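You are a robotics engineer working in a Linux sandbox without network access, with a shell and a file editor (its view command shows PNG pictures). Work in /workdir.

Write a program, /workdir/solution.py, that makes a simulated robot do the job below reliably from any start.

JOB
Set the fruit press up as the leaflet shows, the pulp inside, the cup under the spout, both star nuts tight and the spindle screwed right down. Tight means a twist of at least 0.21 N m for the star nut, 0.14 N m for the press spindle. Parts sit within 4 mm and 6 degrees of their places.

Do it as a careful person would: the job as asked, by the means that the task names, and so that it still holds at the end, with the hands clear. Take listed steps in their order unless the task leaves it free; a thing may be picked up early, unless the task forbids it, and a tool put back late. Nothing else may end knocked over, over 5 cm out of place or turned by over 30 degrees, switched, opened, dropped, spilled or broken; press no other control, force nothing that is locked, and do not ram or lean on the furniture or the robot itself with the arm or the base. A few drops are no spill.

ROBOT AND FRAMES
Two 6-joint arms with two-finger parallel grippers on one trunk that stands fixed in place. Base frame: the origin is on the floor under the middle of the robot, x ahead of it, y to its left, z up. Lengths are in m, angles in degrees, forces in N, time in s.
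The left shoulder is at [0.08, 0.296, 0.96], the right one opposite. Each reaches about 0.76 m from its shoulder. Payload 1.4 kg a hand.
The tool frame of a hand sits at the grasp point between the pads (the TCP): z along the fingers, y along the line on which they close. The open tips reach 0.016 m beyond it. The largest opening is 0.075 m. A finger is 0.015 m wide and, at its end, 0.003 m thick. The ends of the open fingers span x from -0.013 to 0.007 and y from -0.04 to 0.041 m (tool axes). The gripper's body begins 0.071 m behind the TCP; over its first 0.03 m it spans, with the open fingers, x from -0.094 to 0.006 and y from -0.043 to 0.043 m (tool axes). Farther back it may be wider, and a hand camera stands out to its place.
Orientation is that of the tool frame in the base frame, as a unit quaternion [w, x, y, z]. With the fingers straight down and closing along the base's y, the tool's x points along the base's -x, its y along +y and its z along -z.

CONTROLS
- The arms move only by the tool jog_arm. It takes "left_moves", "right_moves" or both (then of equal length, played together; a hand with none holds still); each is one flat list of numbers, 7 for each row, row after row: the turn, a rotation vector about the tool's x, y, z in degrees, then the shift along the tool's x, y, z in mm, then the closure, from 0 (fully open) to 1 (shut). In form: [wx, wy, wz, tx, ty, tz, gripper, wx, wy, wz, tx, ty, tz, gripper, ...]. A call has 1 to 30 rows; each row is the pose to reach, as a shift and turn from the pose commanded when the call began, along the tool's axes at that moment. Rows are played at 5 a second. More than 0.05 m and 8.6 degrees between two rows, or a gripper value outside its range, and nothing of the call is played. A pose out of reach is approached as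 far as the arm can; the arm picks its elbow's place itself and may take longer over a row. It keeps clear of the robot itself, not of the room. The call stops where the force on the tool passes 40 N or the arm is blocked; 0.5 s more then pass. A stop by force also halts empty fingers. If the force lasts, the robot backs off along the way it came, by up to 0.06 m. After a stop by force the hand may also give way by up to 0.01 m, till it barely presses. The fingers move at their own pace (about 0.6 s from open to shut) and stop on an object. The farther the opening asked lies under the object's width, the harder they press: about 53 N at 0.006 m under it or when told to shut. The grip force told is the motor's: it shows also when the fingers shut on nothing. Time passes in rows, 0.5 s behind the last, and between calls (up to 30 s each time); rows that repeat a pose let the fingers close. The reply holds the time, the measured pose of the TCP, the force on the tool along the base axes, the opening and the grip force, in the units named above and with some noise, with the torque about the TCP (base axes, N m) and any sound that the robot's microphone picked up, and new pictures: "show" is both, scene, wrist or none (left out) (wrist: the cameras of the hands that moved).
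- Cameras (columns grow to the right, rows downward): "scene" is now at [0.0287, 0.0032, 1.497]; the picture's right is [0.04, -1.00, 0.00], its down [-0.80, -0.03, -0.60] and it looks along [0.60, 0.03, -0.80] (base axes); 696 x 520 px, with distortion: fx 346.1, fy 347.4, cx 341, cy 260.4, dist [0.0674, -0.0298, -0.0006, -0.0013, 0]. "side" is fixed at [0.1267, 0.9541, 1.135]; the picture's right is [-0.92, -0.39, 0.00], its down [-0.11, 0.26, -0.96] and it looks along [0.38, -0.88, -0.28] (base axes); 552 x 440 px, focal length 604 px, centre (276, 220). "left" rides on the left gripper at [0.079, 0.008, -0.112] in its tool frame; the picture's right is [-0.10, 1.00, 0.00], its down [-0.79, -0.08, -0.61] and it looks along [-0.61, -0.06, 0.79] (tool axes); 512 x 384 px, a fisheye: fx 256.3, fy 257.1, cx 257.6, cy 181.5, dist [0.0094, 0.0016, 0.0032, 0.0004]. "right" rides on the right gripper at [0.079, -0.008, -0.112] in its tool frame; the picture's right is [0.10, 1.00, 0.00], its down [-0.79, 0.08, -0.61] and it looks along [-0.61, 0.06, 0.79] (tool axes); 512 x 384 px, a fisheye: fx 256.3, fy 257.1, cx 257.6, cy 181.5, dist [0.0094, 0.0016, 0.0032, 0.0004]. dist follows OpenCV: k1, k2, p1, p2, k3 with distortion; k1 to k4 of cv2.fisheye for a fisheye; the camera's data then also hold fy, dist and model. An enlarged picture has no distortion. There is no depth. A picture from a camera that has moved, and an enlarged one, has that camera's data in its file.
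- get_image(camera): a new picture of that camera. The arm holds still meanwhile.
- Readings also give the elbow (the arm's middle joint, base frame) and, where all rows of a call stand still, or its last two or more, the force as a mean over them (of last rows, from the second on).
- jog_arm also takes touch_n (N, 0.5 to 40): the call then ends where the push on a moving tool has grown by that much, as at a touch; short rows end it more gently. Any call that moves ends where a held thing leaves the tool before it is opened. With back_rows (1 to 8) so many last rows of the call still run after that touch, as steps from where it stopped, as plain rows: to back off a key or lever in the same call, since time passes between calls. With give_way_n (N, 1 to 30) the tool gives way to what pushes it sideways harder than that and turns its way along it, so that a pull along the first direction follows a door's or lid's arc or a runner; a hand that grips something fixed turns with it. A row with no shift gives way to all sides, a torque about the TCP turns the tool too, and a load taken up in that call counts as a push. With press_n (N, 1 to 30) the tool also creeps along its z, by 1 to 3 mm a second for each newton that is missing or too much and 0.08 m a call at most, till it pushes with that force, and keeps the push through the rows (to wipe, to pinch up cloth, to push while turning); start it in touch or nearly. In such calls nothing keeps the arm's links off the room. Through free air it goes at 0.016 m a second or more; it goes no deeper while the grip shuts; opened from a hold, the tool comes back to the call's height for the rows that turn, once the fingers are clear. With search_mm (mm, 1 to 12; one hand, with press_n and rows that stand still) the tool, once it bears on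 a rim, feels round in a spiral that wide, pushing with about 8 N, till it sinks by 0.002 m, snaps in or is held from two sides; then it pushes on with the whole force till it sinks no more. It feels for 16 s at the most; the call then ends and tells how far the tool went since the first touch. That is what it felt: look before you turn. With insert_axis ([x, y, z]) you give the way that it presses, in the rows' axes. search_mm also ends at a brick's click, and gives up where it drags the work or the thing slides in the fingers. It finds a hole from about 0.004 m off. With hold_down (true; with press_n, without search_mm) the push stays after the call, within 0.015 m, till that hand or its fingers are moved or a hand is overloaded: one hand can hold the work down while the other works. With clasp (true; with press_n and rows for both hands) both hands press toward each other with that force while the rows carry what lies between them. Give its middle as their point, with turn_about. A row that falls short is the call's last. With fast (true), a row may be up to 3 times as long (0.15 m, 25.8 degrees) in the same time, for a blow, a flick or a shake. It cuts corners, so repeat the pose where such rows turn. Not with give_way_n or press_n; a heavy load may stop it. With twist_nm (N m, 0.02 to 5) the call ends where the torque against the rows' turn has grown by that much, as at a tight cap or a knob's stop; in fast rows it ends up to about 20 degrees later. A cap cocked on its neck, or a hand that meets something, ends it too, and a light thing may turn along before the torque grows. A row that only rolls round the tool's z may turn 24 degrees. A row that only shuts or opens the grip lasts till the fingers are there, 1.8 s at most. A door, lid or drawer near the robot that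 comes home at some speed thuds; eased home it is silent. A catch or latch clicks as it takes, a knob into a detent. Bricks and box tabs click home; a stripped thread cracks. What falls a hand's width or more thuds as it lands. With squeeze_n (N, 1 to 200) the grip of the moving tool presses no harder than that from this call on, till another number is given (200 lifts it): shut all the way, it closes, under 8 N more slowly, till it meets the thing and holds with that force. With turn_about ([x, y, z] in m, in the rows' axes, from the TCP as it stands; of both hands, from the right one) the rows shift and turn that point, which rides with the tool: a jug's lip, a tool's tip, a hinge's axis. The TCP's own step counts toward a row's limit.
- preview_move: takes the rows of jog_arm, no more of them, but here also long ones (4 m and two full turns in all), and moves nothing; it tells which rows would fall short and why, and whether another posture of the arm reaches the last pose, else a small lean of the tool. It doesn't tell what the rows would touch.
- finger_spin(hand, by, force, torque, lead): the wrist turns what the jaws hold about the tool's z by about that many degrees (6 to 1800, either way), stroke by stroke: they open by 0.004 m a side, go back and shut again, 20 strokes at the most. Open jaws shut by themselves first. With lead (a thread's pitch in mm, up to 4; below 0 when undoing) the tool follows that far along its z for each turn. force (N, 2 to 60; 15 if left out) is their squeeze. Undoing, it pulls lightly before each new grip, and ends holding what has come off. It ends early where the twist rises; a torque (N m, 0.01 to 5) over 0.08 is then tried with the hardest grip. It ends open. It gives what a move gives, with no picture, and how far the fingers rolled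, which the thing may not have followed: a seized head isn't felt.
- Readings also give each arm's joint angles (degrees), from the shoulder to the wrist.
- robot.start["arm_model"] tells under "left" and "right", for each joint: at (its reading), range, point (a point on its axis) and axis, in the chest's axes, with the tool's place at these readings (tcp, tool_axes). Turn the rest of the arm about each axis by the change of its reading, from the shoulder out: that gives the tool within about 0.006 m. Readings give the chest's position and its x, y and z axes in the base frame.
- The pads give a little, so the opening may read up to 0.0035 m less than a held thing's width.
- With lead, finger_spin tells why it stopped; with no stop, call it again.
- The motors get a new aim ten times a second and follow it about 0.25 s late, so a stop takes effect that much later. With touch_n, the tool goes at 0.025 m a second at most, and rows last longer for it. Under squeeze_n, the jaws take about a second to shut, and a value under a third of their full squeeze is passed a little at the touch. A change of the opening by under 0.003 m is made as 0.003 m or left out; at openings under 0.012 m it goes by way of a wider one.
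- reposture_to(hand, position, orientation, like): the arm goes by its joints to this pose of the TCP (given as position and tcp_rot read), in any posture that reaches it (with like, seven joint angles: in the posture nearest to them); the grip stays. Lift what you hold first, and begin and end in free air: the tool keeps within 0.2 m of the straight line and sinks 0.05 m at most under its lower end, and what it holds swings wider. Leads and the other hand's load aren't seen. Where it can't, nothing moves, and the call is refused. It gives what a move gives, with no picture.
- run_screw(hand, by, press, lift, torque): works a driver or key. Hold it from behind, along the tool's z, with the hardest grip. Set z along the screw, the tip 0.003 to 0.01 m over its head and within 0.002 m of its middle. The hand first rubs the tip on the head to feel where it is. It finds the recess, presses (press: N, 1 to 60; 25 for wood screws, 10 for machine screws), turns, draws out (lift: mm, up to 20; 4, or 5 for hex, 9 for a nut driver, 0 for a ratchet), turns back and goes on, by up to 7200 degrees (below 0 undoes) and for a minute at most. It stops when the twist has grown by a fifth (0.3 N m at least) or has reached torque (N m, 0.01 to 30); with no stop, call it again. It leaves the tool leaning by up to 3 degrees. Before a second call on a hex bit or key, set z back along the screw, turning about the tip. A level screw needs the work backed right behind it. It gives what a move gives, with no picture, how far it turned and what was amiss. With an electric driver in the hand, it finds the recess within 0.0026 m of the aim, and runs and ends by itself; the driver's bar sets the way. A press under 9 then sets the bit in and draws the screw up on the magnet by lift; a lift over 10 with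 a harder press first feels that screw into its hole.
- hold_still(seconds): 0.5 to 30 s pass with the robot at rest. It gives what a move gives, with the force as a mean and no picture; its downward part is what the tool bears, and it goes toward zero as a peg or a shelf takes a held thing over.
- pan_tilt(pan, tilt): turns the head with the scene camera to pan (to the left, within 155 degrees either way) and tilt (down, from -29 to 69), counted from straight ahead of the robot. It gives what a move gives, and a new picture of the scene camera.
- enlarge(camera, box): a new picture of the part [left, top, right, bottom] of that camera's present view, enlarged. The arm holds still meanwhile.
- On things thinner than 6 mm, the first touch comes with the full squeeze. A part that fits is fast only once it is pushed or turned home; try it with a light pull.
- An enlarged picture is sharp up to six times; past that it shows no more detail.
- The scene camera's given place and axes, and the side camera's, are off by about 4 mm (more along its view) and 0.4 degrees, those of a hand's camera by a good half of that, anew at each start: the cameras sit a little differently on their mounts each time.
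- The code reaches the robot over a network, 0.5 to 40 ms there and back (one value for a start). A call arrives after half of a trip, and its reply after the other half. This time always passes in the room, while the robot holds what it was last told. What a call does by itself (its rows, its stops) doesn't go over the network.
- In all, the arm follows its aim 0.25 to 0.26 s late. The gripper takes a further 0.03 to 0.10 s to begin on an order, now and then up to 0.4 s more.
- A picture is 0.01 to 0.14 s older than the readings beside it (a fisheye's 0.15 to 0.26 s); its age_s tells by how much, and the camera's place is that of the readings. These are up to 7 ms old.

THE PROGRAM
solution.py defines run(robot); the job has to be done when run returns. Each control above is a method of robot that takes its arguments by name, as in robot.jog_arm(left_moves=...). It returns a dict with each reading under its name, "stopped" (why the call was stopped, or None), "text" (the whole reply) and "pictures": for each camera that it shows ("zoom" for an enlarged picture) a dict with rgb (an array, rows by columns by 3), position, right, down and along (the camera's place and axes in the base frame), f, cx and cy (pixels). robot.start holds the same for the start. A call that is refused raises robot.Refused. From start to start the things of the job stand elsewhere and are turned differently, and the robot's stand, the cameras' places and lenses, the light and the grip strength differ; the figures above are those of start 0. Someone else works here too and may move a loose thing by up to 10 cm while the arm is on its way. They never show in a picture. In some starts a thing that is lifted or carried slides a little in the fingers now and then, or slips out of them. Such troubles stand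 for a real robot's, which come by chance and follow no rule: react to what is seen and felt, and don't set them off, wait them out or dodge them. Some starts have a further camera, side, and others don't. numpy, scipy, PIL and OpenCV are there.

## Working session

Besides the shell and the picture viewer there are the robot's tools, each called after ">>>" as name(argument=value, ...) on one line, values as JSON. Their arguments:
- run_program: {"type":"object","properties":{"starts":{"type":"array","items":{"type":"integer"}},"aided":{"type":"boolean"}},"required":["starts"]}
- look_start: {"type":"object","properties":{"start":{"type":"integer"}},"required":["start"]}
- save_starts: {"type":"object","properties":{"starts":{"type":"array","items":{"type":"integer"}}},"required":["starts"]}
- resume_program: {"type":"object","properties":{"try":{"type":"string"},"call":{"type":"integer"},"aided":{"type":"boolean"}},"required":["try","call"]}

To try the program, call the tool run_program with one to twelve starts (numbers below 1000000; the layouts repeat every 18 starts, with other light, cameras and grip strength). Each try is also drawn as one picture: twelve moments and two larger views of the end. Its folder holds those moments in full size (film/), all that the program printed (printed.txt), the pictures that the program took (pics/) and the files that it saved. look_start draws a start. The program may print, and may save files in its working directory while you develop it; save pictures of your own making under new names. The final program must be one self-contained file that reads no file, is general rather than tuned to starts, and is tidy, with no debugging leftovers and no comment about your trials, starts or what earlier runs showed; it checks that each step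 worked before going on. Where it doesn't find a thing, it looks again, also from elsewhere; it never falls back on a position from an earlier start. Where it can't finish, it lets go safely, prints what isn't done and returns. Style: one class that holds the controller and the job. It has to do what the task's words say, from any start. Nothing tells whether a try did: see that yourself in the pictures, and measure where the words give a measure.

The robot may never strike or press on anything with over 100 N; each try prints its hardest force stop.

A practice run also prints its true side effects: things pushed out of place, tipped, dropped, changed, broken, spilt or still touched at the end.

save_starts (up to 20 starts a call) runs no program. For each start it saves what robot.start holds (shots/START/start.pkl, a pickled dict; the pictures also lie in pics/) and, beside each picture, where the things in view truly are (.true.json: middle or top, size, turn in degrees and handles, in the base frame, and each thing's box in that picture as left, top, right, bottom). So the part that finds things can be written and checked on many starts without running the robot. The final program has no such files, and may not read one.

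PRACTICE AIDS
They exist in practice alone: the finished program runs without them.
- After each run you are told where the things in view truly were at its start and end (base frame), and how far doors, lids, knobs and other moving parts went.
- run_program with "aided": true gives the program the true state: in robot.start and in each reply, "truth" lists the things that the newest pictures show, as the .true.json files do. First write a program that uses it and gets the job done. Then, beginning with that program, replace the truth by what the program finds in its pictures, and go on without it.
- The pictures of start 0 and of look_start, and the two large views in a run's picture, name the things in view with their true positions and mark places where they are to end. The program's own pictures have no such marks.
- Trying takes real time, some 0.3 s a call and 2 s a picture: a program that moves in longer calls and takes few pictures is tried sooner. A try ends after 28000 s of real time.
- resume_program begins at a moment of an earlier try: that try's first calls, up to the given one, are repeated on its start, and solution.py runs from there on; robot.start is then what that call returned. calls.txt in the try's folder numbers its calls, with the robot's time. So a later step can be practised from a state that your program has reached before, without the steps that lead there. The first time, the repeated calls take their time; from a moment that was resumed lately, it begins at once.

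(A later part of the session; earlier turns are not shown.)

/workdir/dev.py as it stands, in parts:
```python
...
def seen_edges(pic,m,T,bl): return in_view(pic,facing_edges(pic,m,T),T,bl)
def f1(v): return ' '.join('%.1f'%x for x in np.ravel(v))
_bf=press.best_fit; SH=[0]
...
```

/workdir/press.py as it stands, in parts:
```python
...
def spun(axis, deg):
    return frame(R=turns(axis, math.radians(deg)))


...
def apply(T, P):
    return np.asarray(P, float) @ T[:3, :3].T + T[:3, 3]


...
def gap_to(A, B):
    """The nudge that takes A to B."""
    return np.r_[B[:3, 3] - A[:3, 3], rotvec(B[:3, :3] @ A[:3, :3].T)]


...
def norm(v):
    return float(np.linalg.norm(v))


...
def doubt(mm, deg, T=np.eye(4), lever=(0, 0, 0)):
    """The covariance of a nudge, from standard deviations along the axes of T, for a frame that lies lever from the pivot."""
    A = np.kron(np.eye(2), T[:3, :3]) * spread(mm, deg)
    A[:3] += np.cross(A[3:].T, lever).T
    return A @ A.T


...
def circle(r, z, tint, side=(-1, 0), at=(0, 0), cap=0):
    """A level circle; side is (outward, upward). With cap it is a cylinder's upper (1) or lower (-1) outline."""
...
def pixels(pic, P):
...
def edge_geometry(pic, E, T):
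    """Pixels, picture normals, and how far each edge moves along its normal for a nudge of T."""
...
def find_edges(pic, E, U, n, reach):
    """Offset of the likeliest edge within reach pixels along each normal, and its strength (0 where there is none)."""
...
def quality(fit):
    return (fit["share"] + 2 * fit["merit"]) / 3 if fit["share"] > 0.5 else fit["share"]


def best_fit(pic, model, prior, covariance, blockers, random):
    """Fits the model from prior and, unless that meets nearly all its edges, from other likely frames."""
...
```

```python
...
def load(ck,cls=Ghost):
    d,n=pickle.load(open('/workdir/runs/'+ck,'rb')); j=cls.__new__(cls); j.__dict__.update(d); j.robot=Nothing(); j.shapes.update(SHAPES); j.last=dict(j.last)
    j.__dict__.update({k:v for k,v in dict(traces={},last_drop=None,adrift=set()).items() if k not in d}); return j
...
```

View /workdir/tmp/m.png

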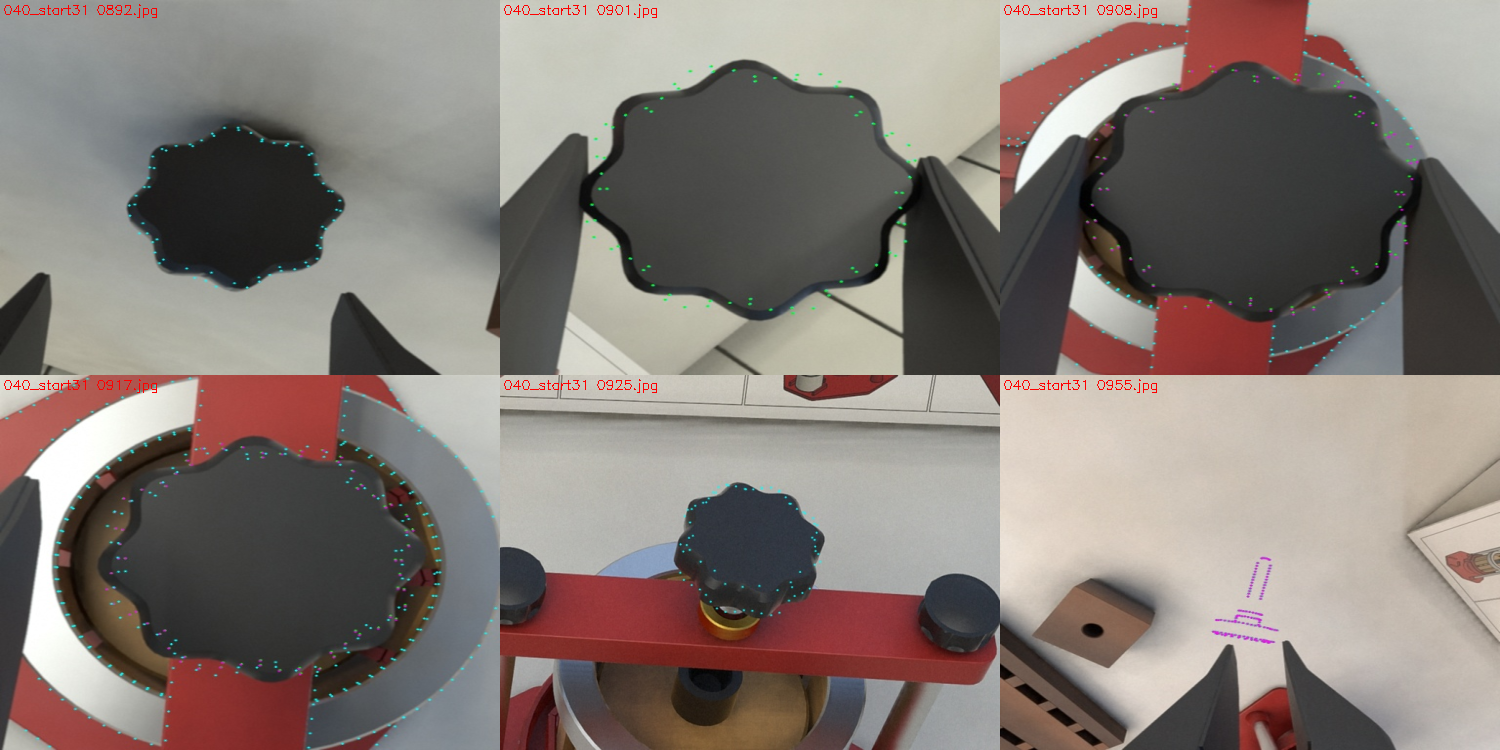

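```bash
cd /workdir; grep -n "^def " src/d_pictures.py; sed -n '/^def facing_edges/,/^def colour/p' src/d_pictures.py | head -150; sed -n '/^def shape/,/^def /p' src/b_shapes.py
```

```text
11:def camera_frame(pic):
16:def pixels(pic, P):
33:def in_picture(pic, U, margin=3):
38:def sample(image, U):
43:def smoothed(pic, sigma):
49:def colours(pic):
67:def colours_at(pic, P):
75:def colour_match(pic, model, T, offsets=np.zeros((1, 3)), blockers=()):
85:def candidates(pic, model, rest, ground, others):
106:def unblocked(P, eye, blockers):
114:def facing_edges(pic, model, T):
127:def in_view(pic, E, T, blockers):
132:def edge_geometry(pic, E, T):
144:def contrast(E, inner, outer):
159:def likely_frames(pic, model, prior, covariance, blockers, random, count):
179:def find_edges(pic, E, U, n, reach):
193:def fit_edges(pic, model, prior, covariance, blockers=(), start=None, reach=0.008):
222:def quality(fit):
226:def best_fit(pic, model, prior, covariance, blockers, random):
236:def measured(pic, model, prior, covariance, blockers, random):
250:def patches_on(pic, height, classes, least):
259:def table_top(pic, height):
269:def leaflet_shape(pic, base, blockers):
282:def find_thing(pic, model, rests, ground, others, blockers, random):
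def facing_edges(pic, model, T):
    """The edges of the model at T that would show if nothing else were there.

    A face seen at a grazing angle mirrors its surroundings, so it counts as out of view.
    """
    eye = apply(inv(T), pic["frame"][:3, 3])
    E = edges_from(model, eye)
    view = unit(eye - E[:, :3])
    along, first, second = ((view * E[:, k:k + 3]).sum(1) for k in (3, 10, 13))
    E = E[(((first > GRAZING) != (second > GRAZING)) | ~E[:, 10:].any(1)) & (np.abs(along) < 0.97)]
    return E[~hidden(model["solids"], E[:, :3] + 2 * MM * (E[:, 10:13] + E[:, 13:16]), eye)]


def in_view(pic, E, T, blockers):
    E = E[in_picture(pic, pixels(pic, apply(T, E[:, :3])))]
    return E[unblocked(apply(T, E[:, :3]), pic["frame"][:3, 3], blockers)]


def edge_geometry(pic, E, T):
    """Pixels, picture normals, and how far each edge moves along its normal for a nudge of T."""
    P = apply(T, E[:, :3])
    U = pixels(pic, P)
    G = np.stack([(pixels(pic, P + 1e-5 * e) - U) * 1e5 for e in np.eye(3)], -1)
    t = unit(np.einsum("nij,nj->ni", G, E[:, 3:6] @ T[:3, :3].T))
    n = np.c_[-t[:, 1], t[:, 0]]
    n *= np.where(np.einsum("ni,nij,nj->n", n, G, E[:, 6:9] @ T[:3, :3].T) < 0, -1.0, 1.0)[:, None]
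    G = np.einsum("ni,nij->nj", n, G)
    return U, n, np.c_[G, np.cross(P - T[:3, 3], G)]


def contrast(E, inner, outer):
    """How strongly each pair of colours (edge, place, colour) on the two sides speaks for its edge.

    Wood may be lit or in shade, so any step also counts for it as far as it leads to a yellower colour. The edges
    within the red press count for its own tints alone.
    """
    tint, step, level = E[:, 9].astype(int)[:, None], inner - outer, (inner + outer) / 2
    yellowing = (level[..., 2] * step[..., 1] - level[..., 1] * step[..., 2]) / (level[..., 1] + level[..., 2] + 30) ** 2
    step = step / (level.max(2, keepdims=True) + 40)
    size, toward = 0.58 * np.linalg.norm(step, axis=2), (step * TINTS[tint]).sum(2)
    red = [(c[..., 0] > 1.5 * c[..., 1] + 8) & (c[..., 2] > 0.8 * c[..., 1]) for c in (inner, outer)]
    foreign = red[0] & np.isin(tint, (ANY, WOOD, DARK, GREY)) & (red[1] | (tint != ANY))
    return np.select([foreign, np.isin(tint, (ANY, SHADE)), tint == WOOD], [0, size, np.maximum(toward, np.minimum(size, 10 * yellowing))], toward)


def likely_frames(pic, model, prior, covariance, blockers, random, count):
    """Of many frames drawn around prior, those at which the model's edges meet the most contrast."""
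    E = in_view(pic, facing_edges(pic, model, prior), prior, blockers)
    if len(E) < 12:
        return []
    E = E[::1 + len(E) // 160]
    n, P = edge_geometry(pic, E, prior)[1], apply(prior, E[:, :3])
    X = random.multivariate_normal(np.zeros(6), 1.5 * covariance, 900)
    moves = X[:, :3] + np.cross(X[:, 3:], (P - prior[:3, 3])[:, None])
    U = pixels(pic, P[:, None] + moves)
    width = float(np.clip(round(0.12 * np.einsum("ni,nsi->ns", n, U).std(1).mean()), 1, 6))
    a, b = (sample(smoothed(pic, 0.7 * width), U + s * width * n[:, None]) for s in (1, -1))
    score = np.sqrt(contrast(E, a, b).clip(0, 0.15)).mean(0)
    best = []
    for i in np.argsort(-score)[:100]:
        if len(best) < count and all(np.abs(U[:, i] - U[:, k]).mean() > 1.5 * width for k in best):
            best.append(i)
    return [nudged(prior, X[i]) for i in best]


def find_edges(pic, E, U, n, reach):
    """Offset of the likeliest edge within reach pixels along each normal, and its strength (0 where there is none)."""
    stride = 1.0 if reach < 9 else 2.0 if reach < 24 else 3.0
    s = np.arange(-math.ceil(reach / stride) - 2, math.ceil(reach / stride) + 3) * stride
    image, t = smoothed(pic, 0.7 * stride), np.c_[-n[:, 1], n[:, 0]]
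    V = sum(sample(image, (U + t * w * stride)[:, None] + n[:, None] * s[None, :, None]) for w in (-1.5, 0, 1.5)) / 3
    g = contrast(E, V[:, 2:], V[:, :-2])
    a, b, c, s = g[:, :-2], g[:, 1:-1], g[:, 2:], s[2:-2]
    merit = np.where((b >= a) & (b > c) & (b > 0.025), np.sqrt(b.clip(0, 0.35)) * np.exp(-0.8 * (s / reach) ** 2), 0)
    i, k = np.arange(len(E)), merit.argmax(1)
    a, b, c, found = a[i, k], b[i, k], c[i, k], merit[i, k] > 0
    return np.where(found, s[k] + stride * 0.5 * (a - c) / np.minimum(a - 2 * b + c, -1e-9), 0), np.where(found, b, 0)


def fit_edges(pic, model, prior, covariance, blockers=(), start=None, reach=0.008):
    """Fits the model's edges to the picture, from start and searching reach metres wide at first.

    Gives the frame, the share of the edges in view that were met there, the merit (the share of all edges, with
    those out of view counted half), and the information that the edges hold on the frame's nudge.
    """
    T = prior if start is None else start
    scale = pic["f"] / norm(T[:3, 3] - pic["frame"][:3, 3])
    finest = max(2.0, model["rough"] * scale)
    stiffness = np.linalg.inv(covariance)
    for step, width in enumerate([*np.geomspace(max(min(reach * scale, 45), finest), finest, 7), finest]):
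        if step % 2 == 0:
            facing = facing_edges(pic, model, T)
            E = in_view(pic, facing, T, blockers)
        if len(E) < 12:
            return {"frame": prior, "share": 0.0, "merit": 0.0, "information": np.zeros((6, 6))}
        U, n, J = edge_geometry(pic, E, T)
        d, strength = find_edges(pic, E, U, n, width)
        x, pull = np.zeros(6), stiffness @ gap_to(prior, T)
        for _ in range(4):
            w = np.sqrt(strength.clip(0, 0.2) / 0.2) / (1 + ((d - J @ x) / (0.3 * width)) ** 2) / (0.5 * width) ** 2
            w *= min(1.0, INDEPENDENT_EDGES / len(E)) * (width / finest) ** 2
            H = J.T @ (J * w[:, None])
            x = np.linalg.solve(H + stiffness, J.T @ (w * d) - pull)
        T = nudged(T, x)
    share = float(np.mean((np.abs(d - J @ x) < 0.6 * finest) & (strength > 0)))
    return {"frame": T, "share": share, "merit": 0.5 + (share - 0.5) * len(E) / len(facing), "information": H}


def quality(fit):
    return (fit["share"] + 2 * fit["merit"]) / 3 if fit["share"] > 0.5 else fit["share"]


def best_fit(pic, model, prior, covariance, blockers, random):
    """Fits the model from prior and, unless that meets nearly all its edges, from other likely frames."""
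    width = math.sqrt(np.trace(covariance[:3, :3]))
    fits = [fit_edges(pic, model, prior, covariance, blockers, reach=min(0.015, 0.001 + width))]
    for start in likely_frames(pic, model, prior, covariance, blockers, random, 5) if fits[0]["share"] < 0.88 else ():
        fits.append(fit_edges(pic, model, prior, covariance, blockers, start, 0.001 + 0.25 * width))
    gaps = np.array([gap_to(prior, fit["frame"]) for fit in fits])
    return fits[np.argmax([quality(fit) for fit in fits] - 0.0035 * (gaps * np.linalg.solve(covariance, gaps.T).T).sum(1))]


def measured(pic, model, prior, covariance, blockers, random):
    """Fits a thing that is about at prior to the picture; the fit also tells what doubt is left.

    Its size in the picture tells its distance no better than the model is true.
    """
    ray = np.r_[prior[:3, 3] - pic["frame"][:3, 3], 0, 0, 0] * 0.6 * model["rough"] / model["radius"]
    wide = covariance + np.outer(ray, ray) + doubt(0, (0, 0, 8 * (len(model["phases"]) > 1)), prior)
    fits = {a: best_fit(pic, model, prior @ spun(2, a), wide, blockers, random) for a in model["phases"]}
    phase = max(fits, key=lambda a: quality(fits[a]))
    fit, gain = fits[phase], covariance @ np.linalg.inv(wide)
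    left = covariance - gain @ covariance + gain @ np.linalg.inv(np.linalg.inv(wide) + fit["information"]) @ gain.T
    return dict(fit, frame=nudged(prior, gain @ gap_to(prior, fit["frame"] @ spun(2, -phase))), doubt=(left + left.T) / 2)


def patches_on(pic, height, classes, least):
    """A level grid of points, and the outlines (in grid steps) of the patches of these colours at least so wide on it."""
    X, Y = np.meshgrid(np.arange(0.16, 1.1, GRID), np.arange(-0.9, 0.9, GRID), indexing="ij")
    P = np.stack([X, Y, np.full(X.shape, height)], -1)
    size = round(least / GRID)
    mask = cv2.morphologyEx(np.isin(colours_at(pic, P), classes).astype(np.uint8), cv2.MORPH_OPEN, np.ones((size, size), np.uint8))
    return P, cv2.findContours(mask, cv2.RETR_EXTERNAL, cv2.CHAIN_APPROX_SIMPLE)[0]


def table_top(pic, height):
    """A grid of points on the table: within the common outline of the large bare patches in the picture."""
    P, patches = patches_on(pic, height, [LIGHT], 0.036)
    large = [c for c in patches if cv2.contourArea(c) * GRID ** 2 > 0.06]
    inside = np.ones(P.shape[:2], np.uint8)
def shape(edges=(), barrels=(), solids=(), inside=(), outside=(), period=0, radius=0, rough=0.6, phases=(0,)):
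    """A thing's model.

    barrels are upright cylinders (x, y, r, z0, z1, tint), whose outlines depend on the view; inside lists
    (colour, points) that the thing covers and outside points just clear of it; period is the turn after which it
    is the same to hold (0 if it is round), radius bounds it from its origin, rough tells how far it may miss the
    thing, and phases are the turns at which a fit has to begin if it is round but for its lobes.
    """
    return {"edges": np.vstack([np.zeros((0, 16)), *edges]), "barrels": list(barrels), "solids": list(solids),
            "inside": [(c, np.vstack(P) * MM) for c, *P in inside], "outside": np.vstack([np.zeros((0, 3)), *outside]) * MM,
            "period": period, "radius": radius * MM, "rough": rough * MM, "phases": phases}


def joined(model, parts):
```

```bash
cd /workdir; for d in runs/031_start*; do echo -n "$d: "; grep -E "CHOOSE spindle|measure spindle|SITS spindle" $d/log.txt | sed -E 's/.*CHOOSE.*(tilt [0-9]+).*/\1/; s/.*measure spindle ([0-9.]+).*/\1/; s/.*SITS spindle (\w+).*/\1/' | head -22| tr '\n' ' '; echo; done; cat > tmp/sp5.py <<'EOF'
from ghost import *
ims=[]
for f in sys.argv[1:]:
    pic,tag,model,(prior,cov),T,bl=pickle.load(open('/workdir/runs/'+f,'rb')); model=SHAPES['spindle']; pic=dict(pic); rnd=np.random.default_rng(0)
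    wide=cov+doubt(0,(0,0,8),prior); fits={a:press._bf(pic,model,prior@spun(2,a),wide,bl,rnd) if 0 else best_fit(pic,model,prior@spun(2,a),wide,bl,rnd) for a in model['phases']}
    a=max(fits,key=lambda a:quality(fits[a])); F=fits[a]['frame']; print(f,{a:round(x['share'],2) for a,x in fits.items()},f1(gap_to(prior,F)/U1))
    E=seen_edges(pic,model,F,bl); U,n,J=edge_geometry(pic,E,F); sc=pic['f']/norm(F[:3,3]-pic['frame'][:3,3]); fi=max(2,model['rough']*sc); d,st=find_edges(pic,E,U,n,fi)
    print('  scale %.1f px/mm'%(sc/1e3),'finest %.1f'%fi,len(E),'none',(st==0).mean().round(2))
    im=cv2.resize(pic['rgb'][:,:,::-1],None,fx=1.4,fy=1.4); im=(255*(im/255)**.6).astype(np.uint8)
    for u,dd,s_ in zip(U,d,st): cv2.circle(im,(int(u[0]*1.4),int(u[1]*1.4)),2,(0,255,0) if s_>0 and abs(dd)<.6*fi else (0,0,255),-1)
    ims.append(cv2.resize(im,(700,700)))
cv2.imwrite('/workdir/tmp/m.png',np.hstack(ims))
EOF
cd tmp; python sp5.py 040_start31/fit/0901_spindle.pkl 040_start31/fit/0917_spindle.pkl
```

```text
runs/031_start18: tilt 84 0.73 0.65 0.90 0.89 0.87 0.74 True 0.74 0.71 0.84 0.72 0.74 0.64 0.67 0.64 
runs/031_start25: tilt 114 0.71 0.94 1.00 0.89 tilt 60 0.57 0.63 0.67 0.60 0.66 0.62 0.67 0.59 True 0.84 0.49 0.51 0.61 0.51 0.54 
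runs/031_start28: 
runs/031_start31: 
runs/031_start32: tilt 90 0.68 0.68 0.69 0.76 0.81 0.80 0.85 0.83 0.81 0.83 0.88 0.75 0.70 True 0.81 0.71 0.82 0.72 0.76 0.68 
runs/031_start33: 
runs/031_start34: tilt 66 0.65 0.71 0.73 0.72 0.71 0.75 0.73 0.49 True 0.62 0.46 0.53 0.55 0.51 0.59 0.61 
runs/031_start35: tilt 72 0.67 0.69 0.69 0.75 0.62 0.76 0.75 0.51 True 0.84 0.83 0.80 0.66 0.67 0.73 
runs/031_start37: tilt 42 0.62 0.70 0.71 0.73 0.75 0.67 0.69 0.63 True 0.79 0.80 0.85 0.86 0.86 0.80 0.84 
runs/031_start38: tilt 102 0.78 0.80 0.82 0.79 0.81 0.81 0.83 0.81 True 0.78 0.65 0.63 0.62 0.67 0.70 0.63 0.71 
runs/031_start40: tilt 72 0.68 0.62 0.74 0.68 0.66 0.69 0.70 0.57 True 0.57 0.65 0.58 0.69 0.59 
runs/031_start42: tilt 36 0.49 0.58 0.65 0.50 0.56 0.49 0.56 0.47 True 0.88 0.67 0.75 0.70 0.67 0.83 
040_start31/fit/0901_spindle.pkl {0: 0.56, 15: 0.53, 30: 0.54} -1.0 -0.0 0.4 11.1 3.0 -9.5
  scale 4.3 px/mm finest 2.6 68 none 0.13
040_start31/fit/0917_spindle.pkl {0: 0.31, 15: 0.44, 30: 0.36} -1.3 0.8 1.3 1.0 -0.3 31.1
  scale 4.3 px/mm finest 2.6 72 none 0.31
```

View /workdir/tmp/m.png

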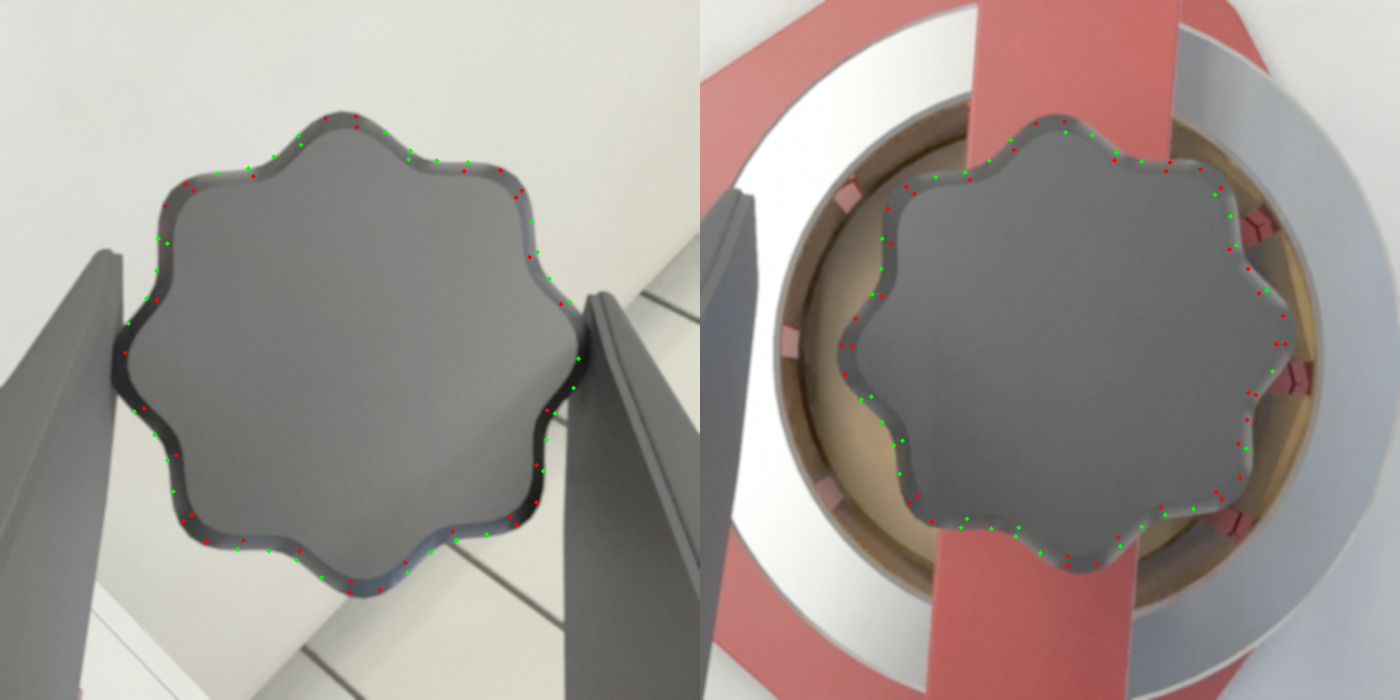

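```bash
cd /workdir; cat > tmp/sp6.py <<'EOF'
from ghost import *
pic,tag,model,(prior,cov),T,bl=pickle.load(open('/workdir/runs/040_start31/fit/0901_spindle.pkl','rb')); rnd=np.random.default_rng(0)
F=best_fit(pic,SHAPES['spindle'],prior@spun(2,15),cov+doubt(0,(0,0,8),prior),bl,rnd)['frame']
th=np.arange(0,360,1.); r=np.arange(19,30,.05); g=pic['rgb'].astype(np.float32).mean(2)
def prof(z):
    P=np.stack([np.outer(np.cos(RAD(th)),r),np.outer(np.sin(RAD(th)),r),np.full((360,len(r)),z)],-1)*MM
    U=pixels(pic,apply(F,P.reshape(-1,3))).reshape(360,-1,2).astype(np.float32)
    return cv2.remap(g,U[...,0]-.5,U[...,1]-.5,cv2.INTER_LINEAR)
V=prof(KNOB_TOP-1.3); ro=np.array([r[np.argmax(v>120)] for v in V]); ok=(ro>20)&(ro<28.5)&(V[:,-1]>130)
def harm(ro,ok):
    t=RAD(th); X=np.c_[np.ones(360),np.cos(t),np.sin(t),np.cos(2*t),np.sin(2*t),np.cos(8*t),np.sin(8*t),np.cos(16*t),np.sin(16*t),np.cos(24*t),np.sin(24*t)]
    for _ in range(4):
        c=np.linalg.lstsq(X[ok],ro[ok],rcond=None)[0]; e=ro-X@c; ok=ok&(np.abs(e)<max(.2,2*e[ok].std()))
    print(c,'res %.2f'%e[ok].std(),ok.sum()); return X@c
fo=harm(ro,ok)
V=prof(KNOB_TOP); G=np.abs(np.gradient(cv2.GaussianBlur(V,(0,0),2),axis=1)); G=G*((r[None]<fo[:,None]-.8)&(r[None]>fo[:,None]-2.6)); ri=r[G.argmax(1)]; harm(ri,G.max(1)>.5)
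print('dist',norm(F[:3,3]+F[:3,2]*.083-pic['frame'][:3,3]))
EOF
cd tmp; python sp6.py; grep -h -A12 "CHOOSE spindle" ../runs/031_start*/log.txt | grep -E "close" | cut -d']' -f2 | tr '\n' ' '; grep -h "close" ../runs/031_start37/log.txt | cut -d']' -f2 | awk '{print $4}' | sort -n | uniq -c | tr '\n' ' '
```

```text
[24.52  0.02 -0.03  0.02  0.02 -1.82 -0.08  0.03 -0.    0.    0.  ] res 0.05 250
[23.12 -0.02  0.05  0.05 -0.03 -1.72 -0.11 -0.71 -0.06  0.1  -0.03] res 0.18 280
dist 0.1414803464162021
   close 1 gap 52.9 35.7    close 1 gap 10.5 34.6    close 1 gap 52.9 39.4    close 1 gap 14.6 35.9    close 1 gap 52.8 33.3    close 1 gap 52.8 35.1    close 1 gap 53.0 34.7    close 1 gap 52.9 36.9    close 1 gap 52.4 31.8    close 1 gap 53.0 36.4       1 4.8       1 7.4      10 8.2       1 15.4       1 25.2       2 28.1       6 28.3       7 28.6      24 28.8      12 29.0       2 29.3       1 29.8       2 52.6      13 52.8      10 53.0       1 53.3       1 59.8 
```

```bash
cd /workdir && ls && wc -l src/*.py && cat src/c_parts.py
```

```text
__pycache__
build.sh
dev.py
dev2.py
devlib.py
old
pics
press.py
runs
shots
solution.py
src
start0
tmp
   112 src/a_frames.py
   158 src/b_shapes.py
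   113 src/b_z_arm.py
   212 src/c_parts.py
   292 src/d_pictures.py
   393 src/f_core.py
   227 src/g_see.py
   131 src/h_plan.py
   237 src/i_handle.py
   104 src/j_screw.py
   135 src/k_job.py
  2114 total


# ---------------------------------------------------------------- the parts (mm)

POST_Y, POST_SHOULDER, STUD_TOP = 86.4, 168.0, 197.0
RING_TOP, SLOT_RADIUS, WELL_FLOOR = 69.3, 50.7, 52.0
STAVE_WIDTH, STAVE_THICKNESS, STAVE_LENGTH = 24.0, 9.0, 90.0
RACK_POCKETS = [shift(x, y, 6) for y in (-26, 26) for x in (-72, -36, 0, 36, 72)]
RACK_TOP, BLOCK_TOP = 25.0, 48.0
SPINDLE_THREAD, SPINDLE_COLLAR, KNOB_BOTTOM, KNOB_TOP, KNOB_RADIUS = 41.7, 56.6, 68.5, 83.6, 26.2


def base_shape():
    foot = [(-74, -60), (-46, -104), (46, -104), (134, -34), (134, 34), (46, 104), (-46, 104), (-74, 60)]
    edges = [slab(foot, 0, 4.6, RED, 6, 6), circle(72, 64.7, SHADE)[3:-2], circle(68, 64.7, LIGHT, (1, 0))[3:-2],
             circle(72, 47.3, LIGHT, (0, 1))[3:-2], outline(decagon(42.4), RING_TOP, LIGHT, -1, 2),
             outline(decagon(59.6), RING_TOP, LIGHT, 1, 2), outline(oblong(71.3, 74.3, -16, 16), 12.9, LIGHT, 1, 1)]
    edges += [outline(np.array(oblong(46, 55.5, -12.4, 12.4)) @ spun(2, 18 + 36 * k)[:2, :2].T, RING_TOP, LIGHT, -1, 2)
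              for k in range(10)]
    solids = [prism(foot, 0, 4.6), tube(72, 47.3, WELL_FLOOR), tube(72, 47.3, 64.7, 68), tube(59.6, 47.3, RING_TOP, 44),
              prism(oblong(60, 90, -10, 10), 47.3, 63), tube(24, 0, 47.3)]
    barrels = []
    for s in (1, -1):
        at, rail = (0, s * POST_Y), oblong(84, 124, s * 29 - 2, s * 29 + 2)
        edges += [circle(7, POST_SHOULDER, ANY, at=at)[::2], circle(3.3, STUD_TOP, ANY, at=at)[::2], outline(rail, 12.9, LIGHT, 1, 1)]
        barrels += [(*at, 7, 120, 160, ANY), (*at, 4, 176, 192, ANY)]
        solids += [tube(7, 0, POST_SHOULDER, 0, at), tube(4, 0, STUD_TOP, 0, at), tube(11, 0, 20, 0, at), prism(rail, 0, 12.9)]
    rim = np.vstack([np.linspace(a, b, 5)[:-1] for a, b, _ in sides(foot, 3)])
    return shape(edges, barrels, solids, [(RED, around(64, 62), rim * [0.92, 0.92, 1])], [rim * [1.09, 1.09, 1]], 360, 220)


def stave_shape():
    """The ends are chamfered."""
    section = oblong(-STAVE_WIDTH / 2, STAVE_WIDTH / 2, -STAVE_THICKNESS / 2, STAVE_THICKNESS / 2)
    edges, walls = [], sides(section, 0)
    for (a, b, n), (_, _, m) in zip(walls, walls[1:] + walls[:1]):
        edges.append(line(b + 3 * UP, b + (STAVE_LENGTH - 3) * UP, -n - m, WOOD, (n, m), 5))
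        ends, bevel, step = np.array([a, b]) - np.outer([-1.8, 1.8], unit(b - a)), unit(n - UP), norm(b - a) ** 0.5 / 4.5
        edges += [line(*(ends + 1.5 * UP), UP - n, WOOD, (n, bevel), step), line(*(ends - 1.5 * n), UP - n, WOOD, (bevel, -UP), step)]
        edges += [line(*(ends + STAVE_LENGTH * UP - 1.5 * d), -n - UP, ANY, step=norm(b - a) / 7) for d in (n, UP)]
    return shape(edges, [], [prism(section, 0.6, STAVE_LENGTH - 0.6)], [(WOOD, points([0, -8, 8], [0], [45, 8, 26, 64, 82]))],
                 [points([-19, 19], [0], [15, 45, 75]), points([0], [0], [-8, 98])], 180, 92, 0.45)


def rack_shape(filled):
    """The rack with a stave in each of the pockets listed."""
    body, stave = oblong(-96.2, 96.2, -46, 46), SHAPES["stave"]["edges"][::2]
    edges, solids = [slab(body, 0, RACK_TOP, BROWN, 3, 5)], [prism(body, 0, RACK_TOP)]
    inside = [(BROWN, points([-90, 90], [0, -38, 38], [20]), points([-54, -18, 18, 54], [-40, 40], [20]))]
    for k in filled:
        x, y, z = RACK_POCKETS[k][:3, 3] / MM
        edges.append(stave[stave[:, 2] > 0.02] + np.r_[RACK_POCKETS[k][:3, 3], np.zeros(13)])
        solids.append(prism(oblong(x - 12, x + 12, y - 4.5, y + 4.5), z, z + STAVE_LENGTH - 0.6))
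        inside.append((WOOD, points([x], [y], [55, 88])))
    return shape(edges, [], solids, inside, [points([-110, 110], [-30, 0, 30], [12]), points([-70, 0, 70], [-58, 58], [12])], 360, 150)


def spindle_shape():
    middle, neck = (KNOB_BOTTOM + KNOB_TOP) / 2, SPINDLE_COLLAR + 5.2
    star = around(1, 0, n=48)[:, :2] * (KNOB_RADIUS - 3.6 * np.cos(np.arange(48) * math.pi / 6) ** 2)[:, None]
    knob = [edge_rows([(a + b) / 2], unit(b - a), unit(-n - cap), DARK, (n, cap))
            for z, cap in ((KNOB_BOTTOM + 1.3, -UP), (KNOB_TOP - 1.3, UP)) for a, b, n in sides(star, z)]
    knob += [edge_rows([(a + b) / 2], unit(b - a), -n, ANY) for a, b, n in sides(star * 0.948, KNOB_TOP)[::2]]
    return shape([*knob, circle(3.2, 0.3, ANY, cap=-1)[::2], circle(10, SPINDLE_COLLAR, ANY, cap=-1), circle(10, neck, ANY)],
                 [(0, 0, 5.15, 4, SPINDLE_THREAD, ANY), (0, 0, 9.6, neck + 1, KNOB_BOTTOM, DARK)],
                 [tube(5, 0.5, SPINDLE_COLLAR), tube(9.3, SPINDLE_COLLAR, KNOB_BOTTOM), tube(24.6, KNOB_BOTTOM + 1, KNOB_TOP - 1)],
                 [(DARK, points([0], [0], [middle]), around(19, KNOB_BOTTOM + 3), around(19, KNOB_TOP - 3))],
                 [points([0], [-34, 34], [middle]), points([0], [-26, 26], [KNOB_BOTTOM - 14, KNOB_TOP + 12])], 0, 88, 0.6, (0, 15, 30))


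def nut_shape():
    """A knob with a domed top, on a round hub that tells its size best."""
    out = around(1, 0, n=24)
    dome = [edge_rows(around(r, z, n=24), np.cross(UP, out), -UP, ANY, (unit(out * a + UP), unit(out * b + UP)))
            for r, z, a, b in ((4.1, 18.1, 0.08, 0.24), (8.2, 17.1, 0.24, 0.4))]
    return shape([circle(14.4, 15.4, ANY), circle(14.4, 15.4, DARK, cap=1), circle(12.3, 15.4, ANY), circle(14.3, 5.4, DARK, cap=-1),
                  circle(9.7, 0, DARK, cap=-1), *dome], [(0, 0, 14.4, 6.5, 14.5, DARK), *[(0, 0, 9.7, z, z + 3, DARK) for z in (0.2, 1, 1.8)]],
                 [tube(14.4, 5.4, 15.4), tube(9.7, 0, 15.4), tube(8, 0, 17.2)],
                 [(DARK, points([0], [0], [10]), around(11.5, 10, n=12))], [around(24, 9), around(31, 9)], 0, 23, 0.35)


def beam_shape():
    bar = oblong(-102, 102, -15, 15)
    edges = [slab(bar, 0, 16, RED, 5), circle(12, 24, WOOD), circle(6.1, 24, WOOD, (1, 0))]
    edges += [circle(4.4, 16, LIGHT, (1, 0), (s * POST_Y, 0)) for s in (1, -1)]
    return shape(edges, [], [prism(bar, 0, 16), tube(12, 0, 24)],
                 [(RED, points([-30, 30, -60, 60, -96, 96], [-10, 10], [14])), (WOOD, around(9, 24, n=4))],
                 [points([-80, -30, 30, 80], [-26, 26], [8]), points([-113, 113], [-8, 8], [8])], 180, 106)


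def block_shape():
    body = oblong(-28, 28, -28, 28)
    return shape([slab(body, 0, BLOCK_TOP, BROWN), circle(6.4, BLOCK_TOP, LIGHT, (1, 0))], [], [prism(body, 0, BLOCK_TOP)],
                 [(BROWN, points([-22, 22], [-22, 22], [BLOCK_TOP - 3, 4]), around(14, BLOCK_TOP, n=4))], [around(48, 26)], 90, 68)


SHAPES = {
    "base": base_shape(), "stave": stave_shape(), "spindle": spindle_shape(), "beam": beam_shape(), "block": block_shape(), "nut": nut_shape(),
    "strainer": shape([circle(40.9, 18, ANY), circle(37.8, 18, ANY), circle(41.4, 0, ANY, cap=-1), circle(32, 4, ANY)], [],
                      [tube(41.5, 0, 18, 37.5), tube(41.5, 0, 4)],
                      [(GREY, around(12, 4, n=6), around(26, 5), around(37, 12))], [around(53, 9)], 0, 46),
    "parcel": shape([circle(26.5, 53, ANY, cap=1), circle(25.5, 0, ANY, cap=-1)], [(0, 0, 29.3, 14, 44, ANY)], [tube(29.5, 0, 54)],
                    [(WOOD, points([0], [0], [54, 42]), around(23, 52), around(23, 4))], [around(50, 27)], 0, 62, 3.0),
    "hoop": shape([circle(62.5, 16, ANY), circle(47, 16, ANY), circle(62.5, 0, GREY, cap=-1), circle(47, 12.5, ANY)], [],
                  [tube(62.5, 0, 16, 58.5), tube(62.5, 12.5, 16, 47)],
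                  [(GREY, around(52, 16, n=18), around(59, 16, n=18))], [around(25, 8), around(74, 8)], 0, 66),
    "plate": shape([circle(44.5, 13, WOOD, cap=1), circle(44.5, 0, WOOD, cap=-1), circle(12.8, 34, ANY), circle(8.7, 34, ANY),
                    circle(12.8, 13, DARK, cap=-1)], [(0, 0, 12.8, 15, 32, DARK)], [tube(44.5, 0, 13), tube(12.8, 0, 34)],
                   [(WOOD, around(39, 12, n=16)), (DARK, around(6, 30, n=6))], [around(55, 6)], 0, 48),
    "cup": shape([circle(26, 38.6, ANY, cap=1), circle(23, 38.9, ANY), circle(25.7, 0.5, ANY, cap=-1), circle(23, 3, ANY)],
                 [(0, 0, 26, 4, 35, ANY)], [tube(26, 0, 39.4, 23), tube(26, 0, 3)],
                 [(GREY, points([0], [0], [40]), around(9, 40, n=6), around(18, 40))], [around(44, 20)], 0, 48),
}
SHAPES["rack"] = rack_shape([])

# The least score, of 2 at best, at which a search believes in a thing; small dark or grey things have lookalikes.
BELIEF = {"cup": 1.55, "nut": 1.5, "stave": 1.35}
# A soft thing's edges are met more easily, so a fit has to meet more of them.
SOFTNESS = {"parcel": 0.27}


def kind_of(name):
    return name.rstrip("0123456789")


def on_side(height, length):
    return shift(z=height) @ spun(0, 90) @ shift(z=-length / 2)


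# How things lie on the table: as they are laid out, and as they may after a fall. The spindle rests on its tip and its knob.
SPINDLE_SLOPE = math.degrees(math.atan2(KNOB_RADIUS - 4.9, KNOB_BOTTOM - 1.5))
RESTS = {"spindle": [spun(1, SPINDLE_SLOPE - 90) @ shift(KNOB_RADIUS, 0, -KNOB_BOTTOM - 1)],
         "stave": [np.eye(4), on_side(STAVE_THICKNESS / 2, STAVE_LENGTH)],
         "parcel": [np.eye(4), on_side(29.3, 54)], "cup": [np.eye(4), on_side(26, 39.4)]}
END_OVER_END = shift(z=STAVE_LENGTH) @ spun(0, 180)


# ---------------------------------------------------------------- how the parts are held and where they go

PAD = np.array([-2.0, 0.0, 10.0])


def grips(point, yaws, tilts, width, opening, cost=0.0, roll=0.0, wobble=(0.8, 2.5, 0.8)):
    """Ways to hold a thing with the pads' ends at a point of it.

    Each has the tool's frame in the thing's, the jaws' widths, and by how many degrees the thing may turn about the tool's axes.
    """
    return [{"pose": shift(*point) @ spun(0, roll) @ hand_frame((0, 0, 0), yaw, tilt) @ shift(*-PAD), "width": width,
             "opening": opening, "cost": cost + min(1.0, (tilt / 100) ** 2), "wobble": wobble} for yaw in yaws for tilt in tilts]


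def wall_grips(radius, z, width, opening, cost=0.0, flare=0.0):
    return [g for s in (1, -1) for g in grips((0, s * radius, z), [0], TILTS, width, opening, cost, -s * flare, (2.5, 2.5, 0.8))]


def stave_grips(z, yaw, width, opening, cost=0.0):
    return grips((0, 0, z), [yaw], TILTS, width, opening, cost, wobble=(0.6, 1.2, 0.8) if yaw else (0.35, 1.2, 0.35))


TILTS = range(-24, 73, 6)
GRIPS = {
    "strainer": wall_grips(38.3, 16.5, 7.5, 18, flare=10),
    "parcel": grips((0, 0, 34), [0], TILTS, 59, 75),
    "stave": stave_grips(72, 0, 9, 20) + stave_grips(79, 0, 9, 17, 0.3) + stave_grips(76, 90, 24, 30, 0.4) + stave_grips(86, 90, 24, 30, 0.8),
    "hoop": wall_grips(54.7, 13, 15.5, 32),
    "plate": grips((0, 0, 24), [0], TILTS, 25.5, 40),
    "beam": (grips((0, 0, 10.5), [0], TILTS, 30, 46) + [g for x in (25, -25) for g in grips((x, 0, 10.5), [0], TILTS, 30, 46, 0.3)]
             + grips((0, 0, 26), [60, 90, 120], TILTS, 24, 38, 1.5)),
    "nut": grips((0, 0, 12.5), [0], [*TILTS, -30, -36], 29, 45),
    "spindle": (grips((0, 0, 75), [0], [*range(-24, 127, 6), *range(-120, -24, 12)], 53, 68)
                + [dict(g, pose=g["pose"] @ spun(2, a), cost=2.0) for g in grips((-18.5, 0, 76), [0], [90], 15, 28) for a in (90, -90)]
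                + [g for z in (22, 42) for g in grips((0, 0, z), [0], [*range(54, 163, 12), *range(-162, -53, 12)], 10, 24, 0.5)]),
    "cup": grips((0, 0, 28), [0], TILTS, 52, 66) + wall_grips(24.5, 33, 3, 15, 0.5),
}
FALLEN_GRIPS = {"stave": grips((0, -4.5, 74), [90], range(42, 109, 6), 24, 38) + grips((0, 4.5, 74), [90], range(-72, -41, 6), 24, 38),
                "parcel": grips((0, 0, 34), [0], range(-72, 109, 6), 59, 75),
                "cup": grips((0, 0, 26), [0], range(-72, 109, 6), 52, 66)}
SQUEEZE = {"parcel": 6, "cup": 15, "strainer": 25}
WEIGHT = {"beam": 1.8, "parcel": 1.2, "spindle": 0.8, "hoop": 0.85, "plate": 0.55, "strainer": 0.5, "cup": 0.3, "stave": 0.2, "nut": 0.2}


def seat(pose, entry, play, approaches, drops=(0,), slide=0.0, rock=0.0):
    """A part's place on the base.

    entry is the height over it where the part meets its guide (0 if it has none), and play the room that it has there. It comes by one
    of the approaches, each a list of shifts from its place, and may be let go at one of the heights drops. With slide
    it goes down so far out along x, and is then pushed in. While it feels for its guide it is turned to and fro by rock.
    """
    return {"pose": pose, "entry": entry, "play": play, "approaches": approaches, "drops": drops, "slide": slide, "rock": rock}


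def from_above(height):
    return [[(0, 0, height)]]


SLOT_FLOOR, PULP_FLOOR, BUSH_TOP = WELL_FLOOR, WELL_FLOOR + 4, POST_SHOULDER + 24
SLOTS = [seat(spun(2, 36 * k - 72) @ shift(0, SLOT_RADIUS, SLOT_FLOOR), RING_TOP - SLOT_FLOOR, 0.6,
              [[(0, 28, 36), (0, 0, 27)], [(0, 0, 100)]], (0, 6, 11), rock=3.0) for k in range(10)]
STUDS = [seat(shift(0, s * POST_Y, STUD_TOP - 6), 6, 0.7, from_above(25)) for s in (1, -1)]
SEATS = {
    "strainer": seat(shift(z=WELL_FLOOR), RING_TOP - WELL_FLOOR, 0.6, from_above(35), (10, 12.5)),
    "parcel": seat(shift(z=PULP_FLOOR), 0, 1.0, [[(0, 0, 35), (0, 0, 16)]], (3,)),
    "hoop": seat(shift(z=SLOT_FLOOR + STAVE_LENGTH - 12.5), 12.5, 0.7, from_above(30), (7,)),
    "plate": seat(shift(z=PULP_FLOOR + 54), SLOT_FLOOR + STAVE_LENGTH + 3.5 - PULP_FLOOR - 54, 0.7, from_above(54), (0, 6)),
    "beam": seat(shift(z=POST_SHOULDER) @ spun(2, 90), STUD_TOP - POST_SHOULDER, 0.5, from_above(44), (0, 8), rock=1.0),
    "spindle": seat(shift(z=BUSH_TOP - SPINDLE_THREAD), SPINDLE_THREAD, 0.7, from_above(62), (0, 10)),
    "cup": seat(shift(100.5, 0, 4.6), 8.3, 1.0, [[(42, 0, 30)]], slide=27),
}
# Drawn by one post, the press turns about a point so far toward the other one; this is how far it is turned at a time.
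SWIVEL_PIVOT, SWIVEL = 65.0, 28.0
# The height at which a screwed part is right down, its pitch, and the twist that it is given (N m).
THREADS = {"nut": (POST_SHOULDER + 16, 1.25, 0.35), "spindle": (BUSH_TOP - SPINDLE_COLLAR, 2.0, 0.29)}
```

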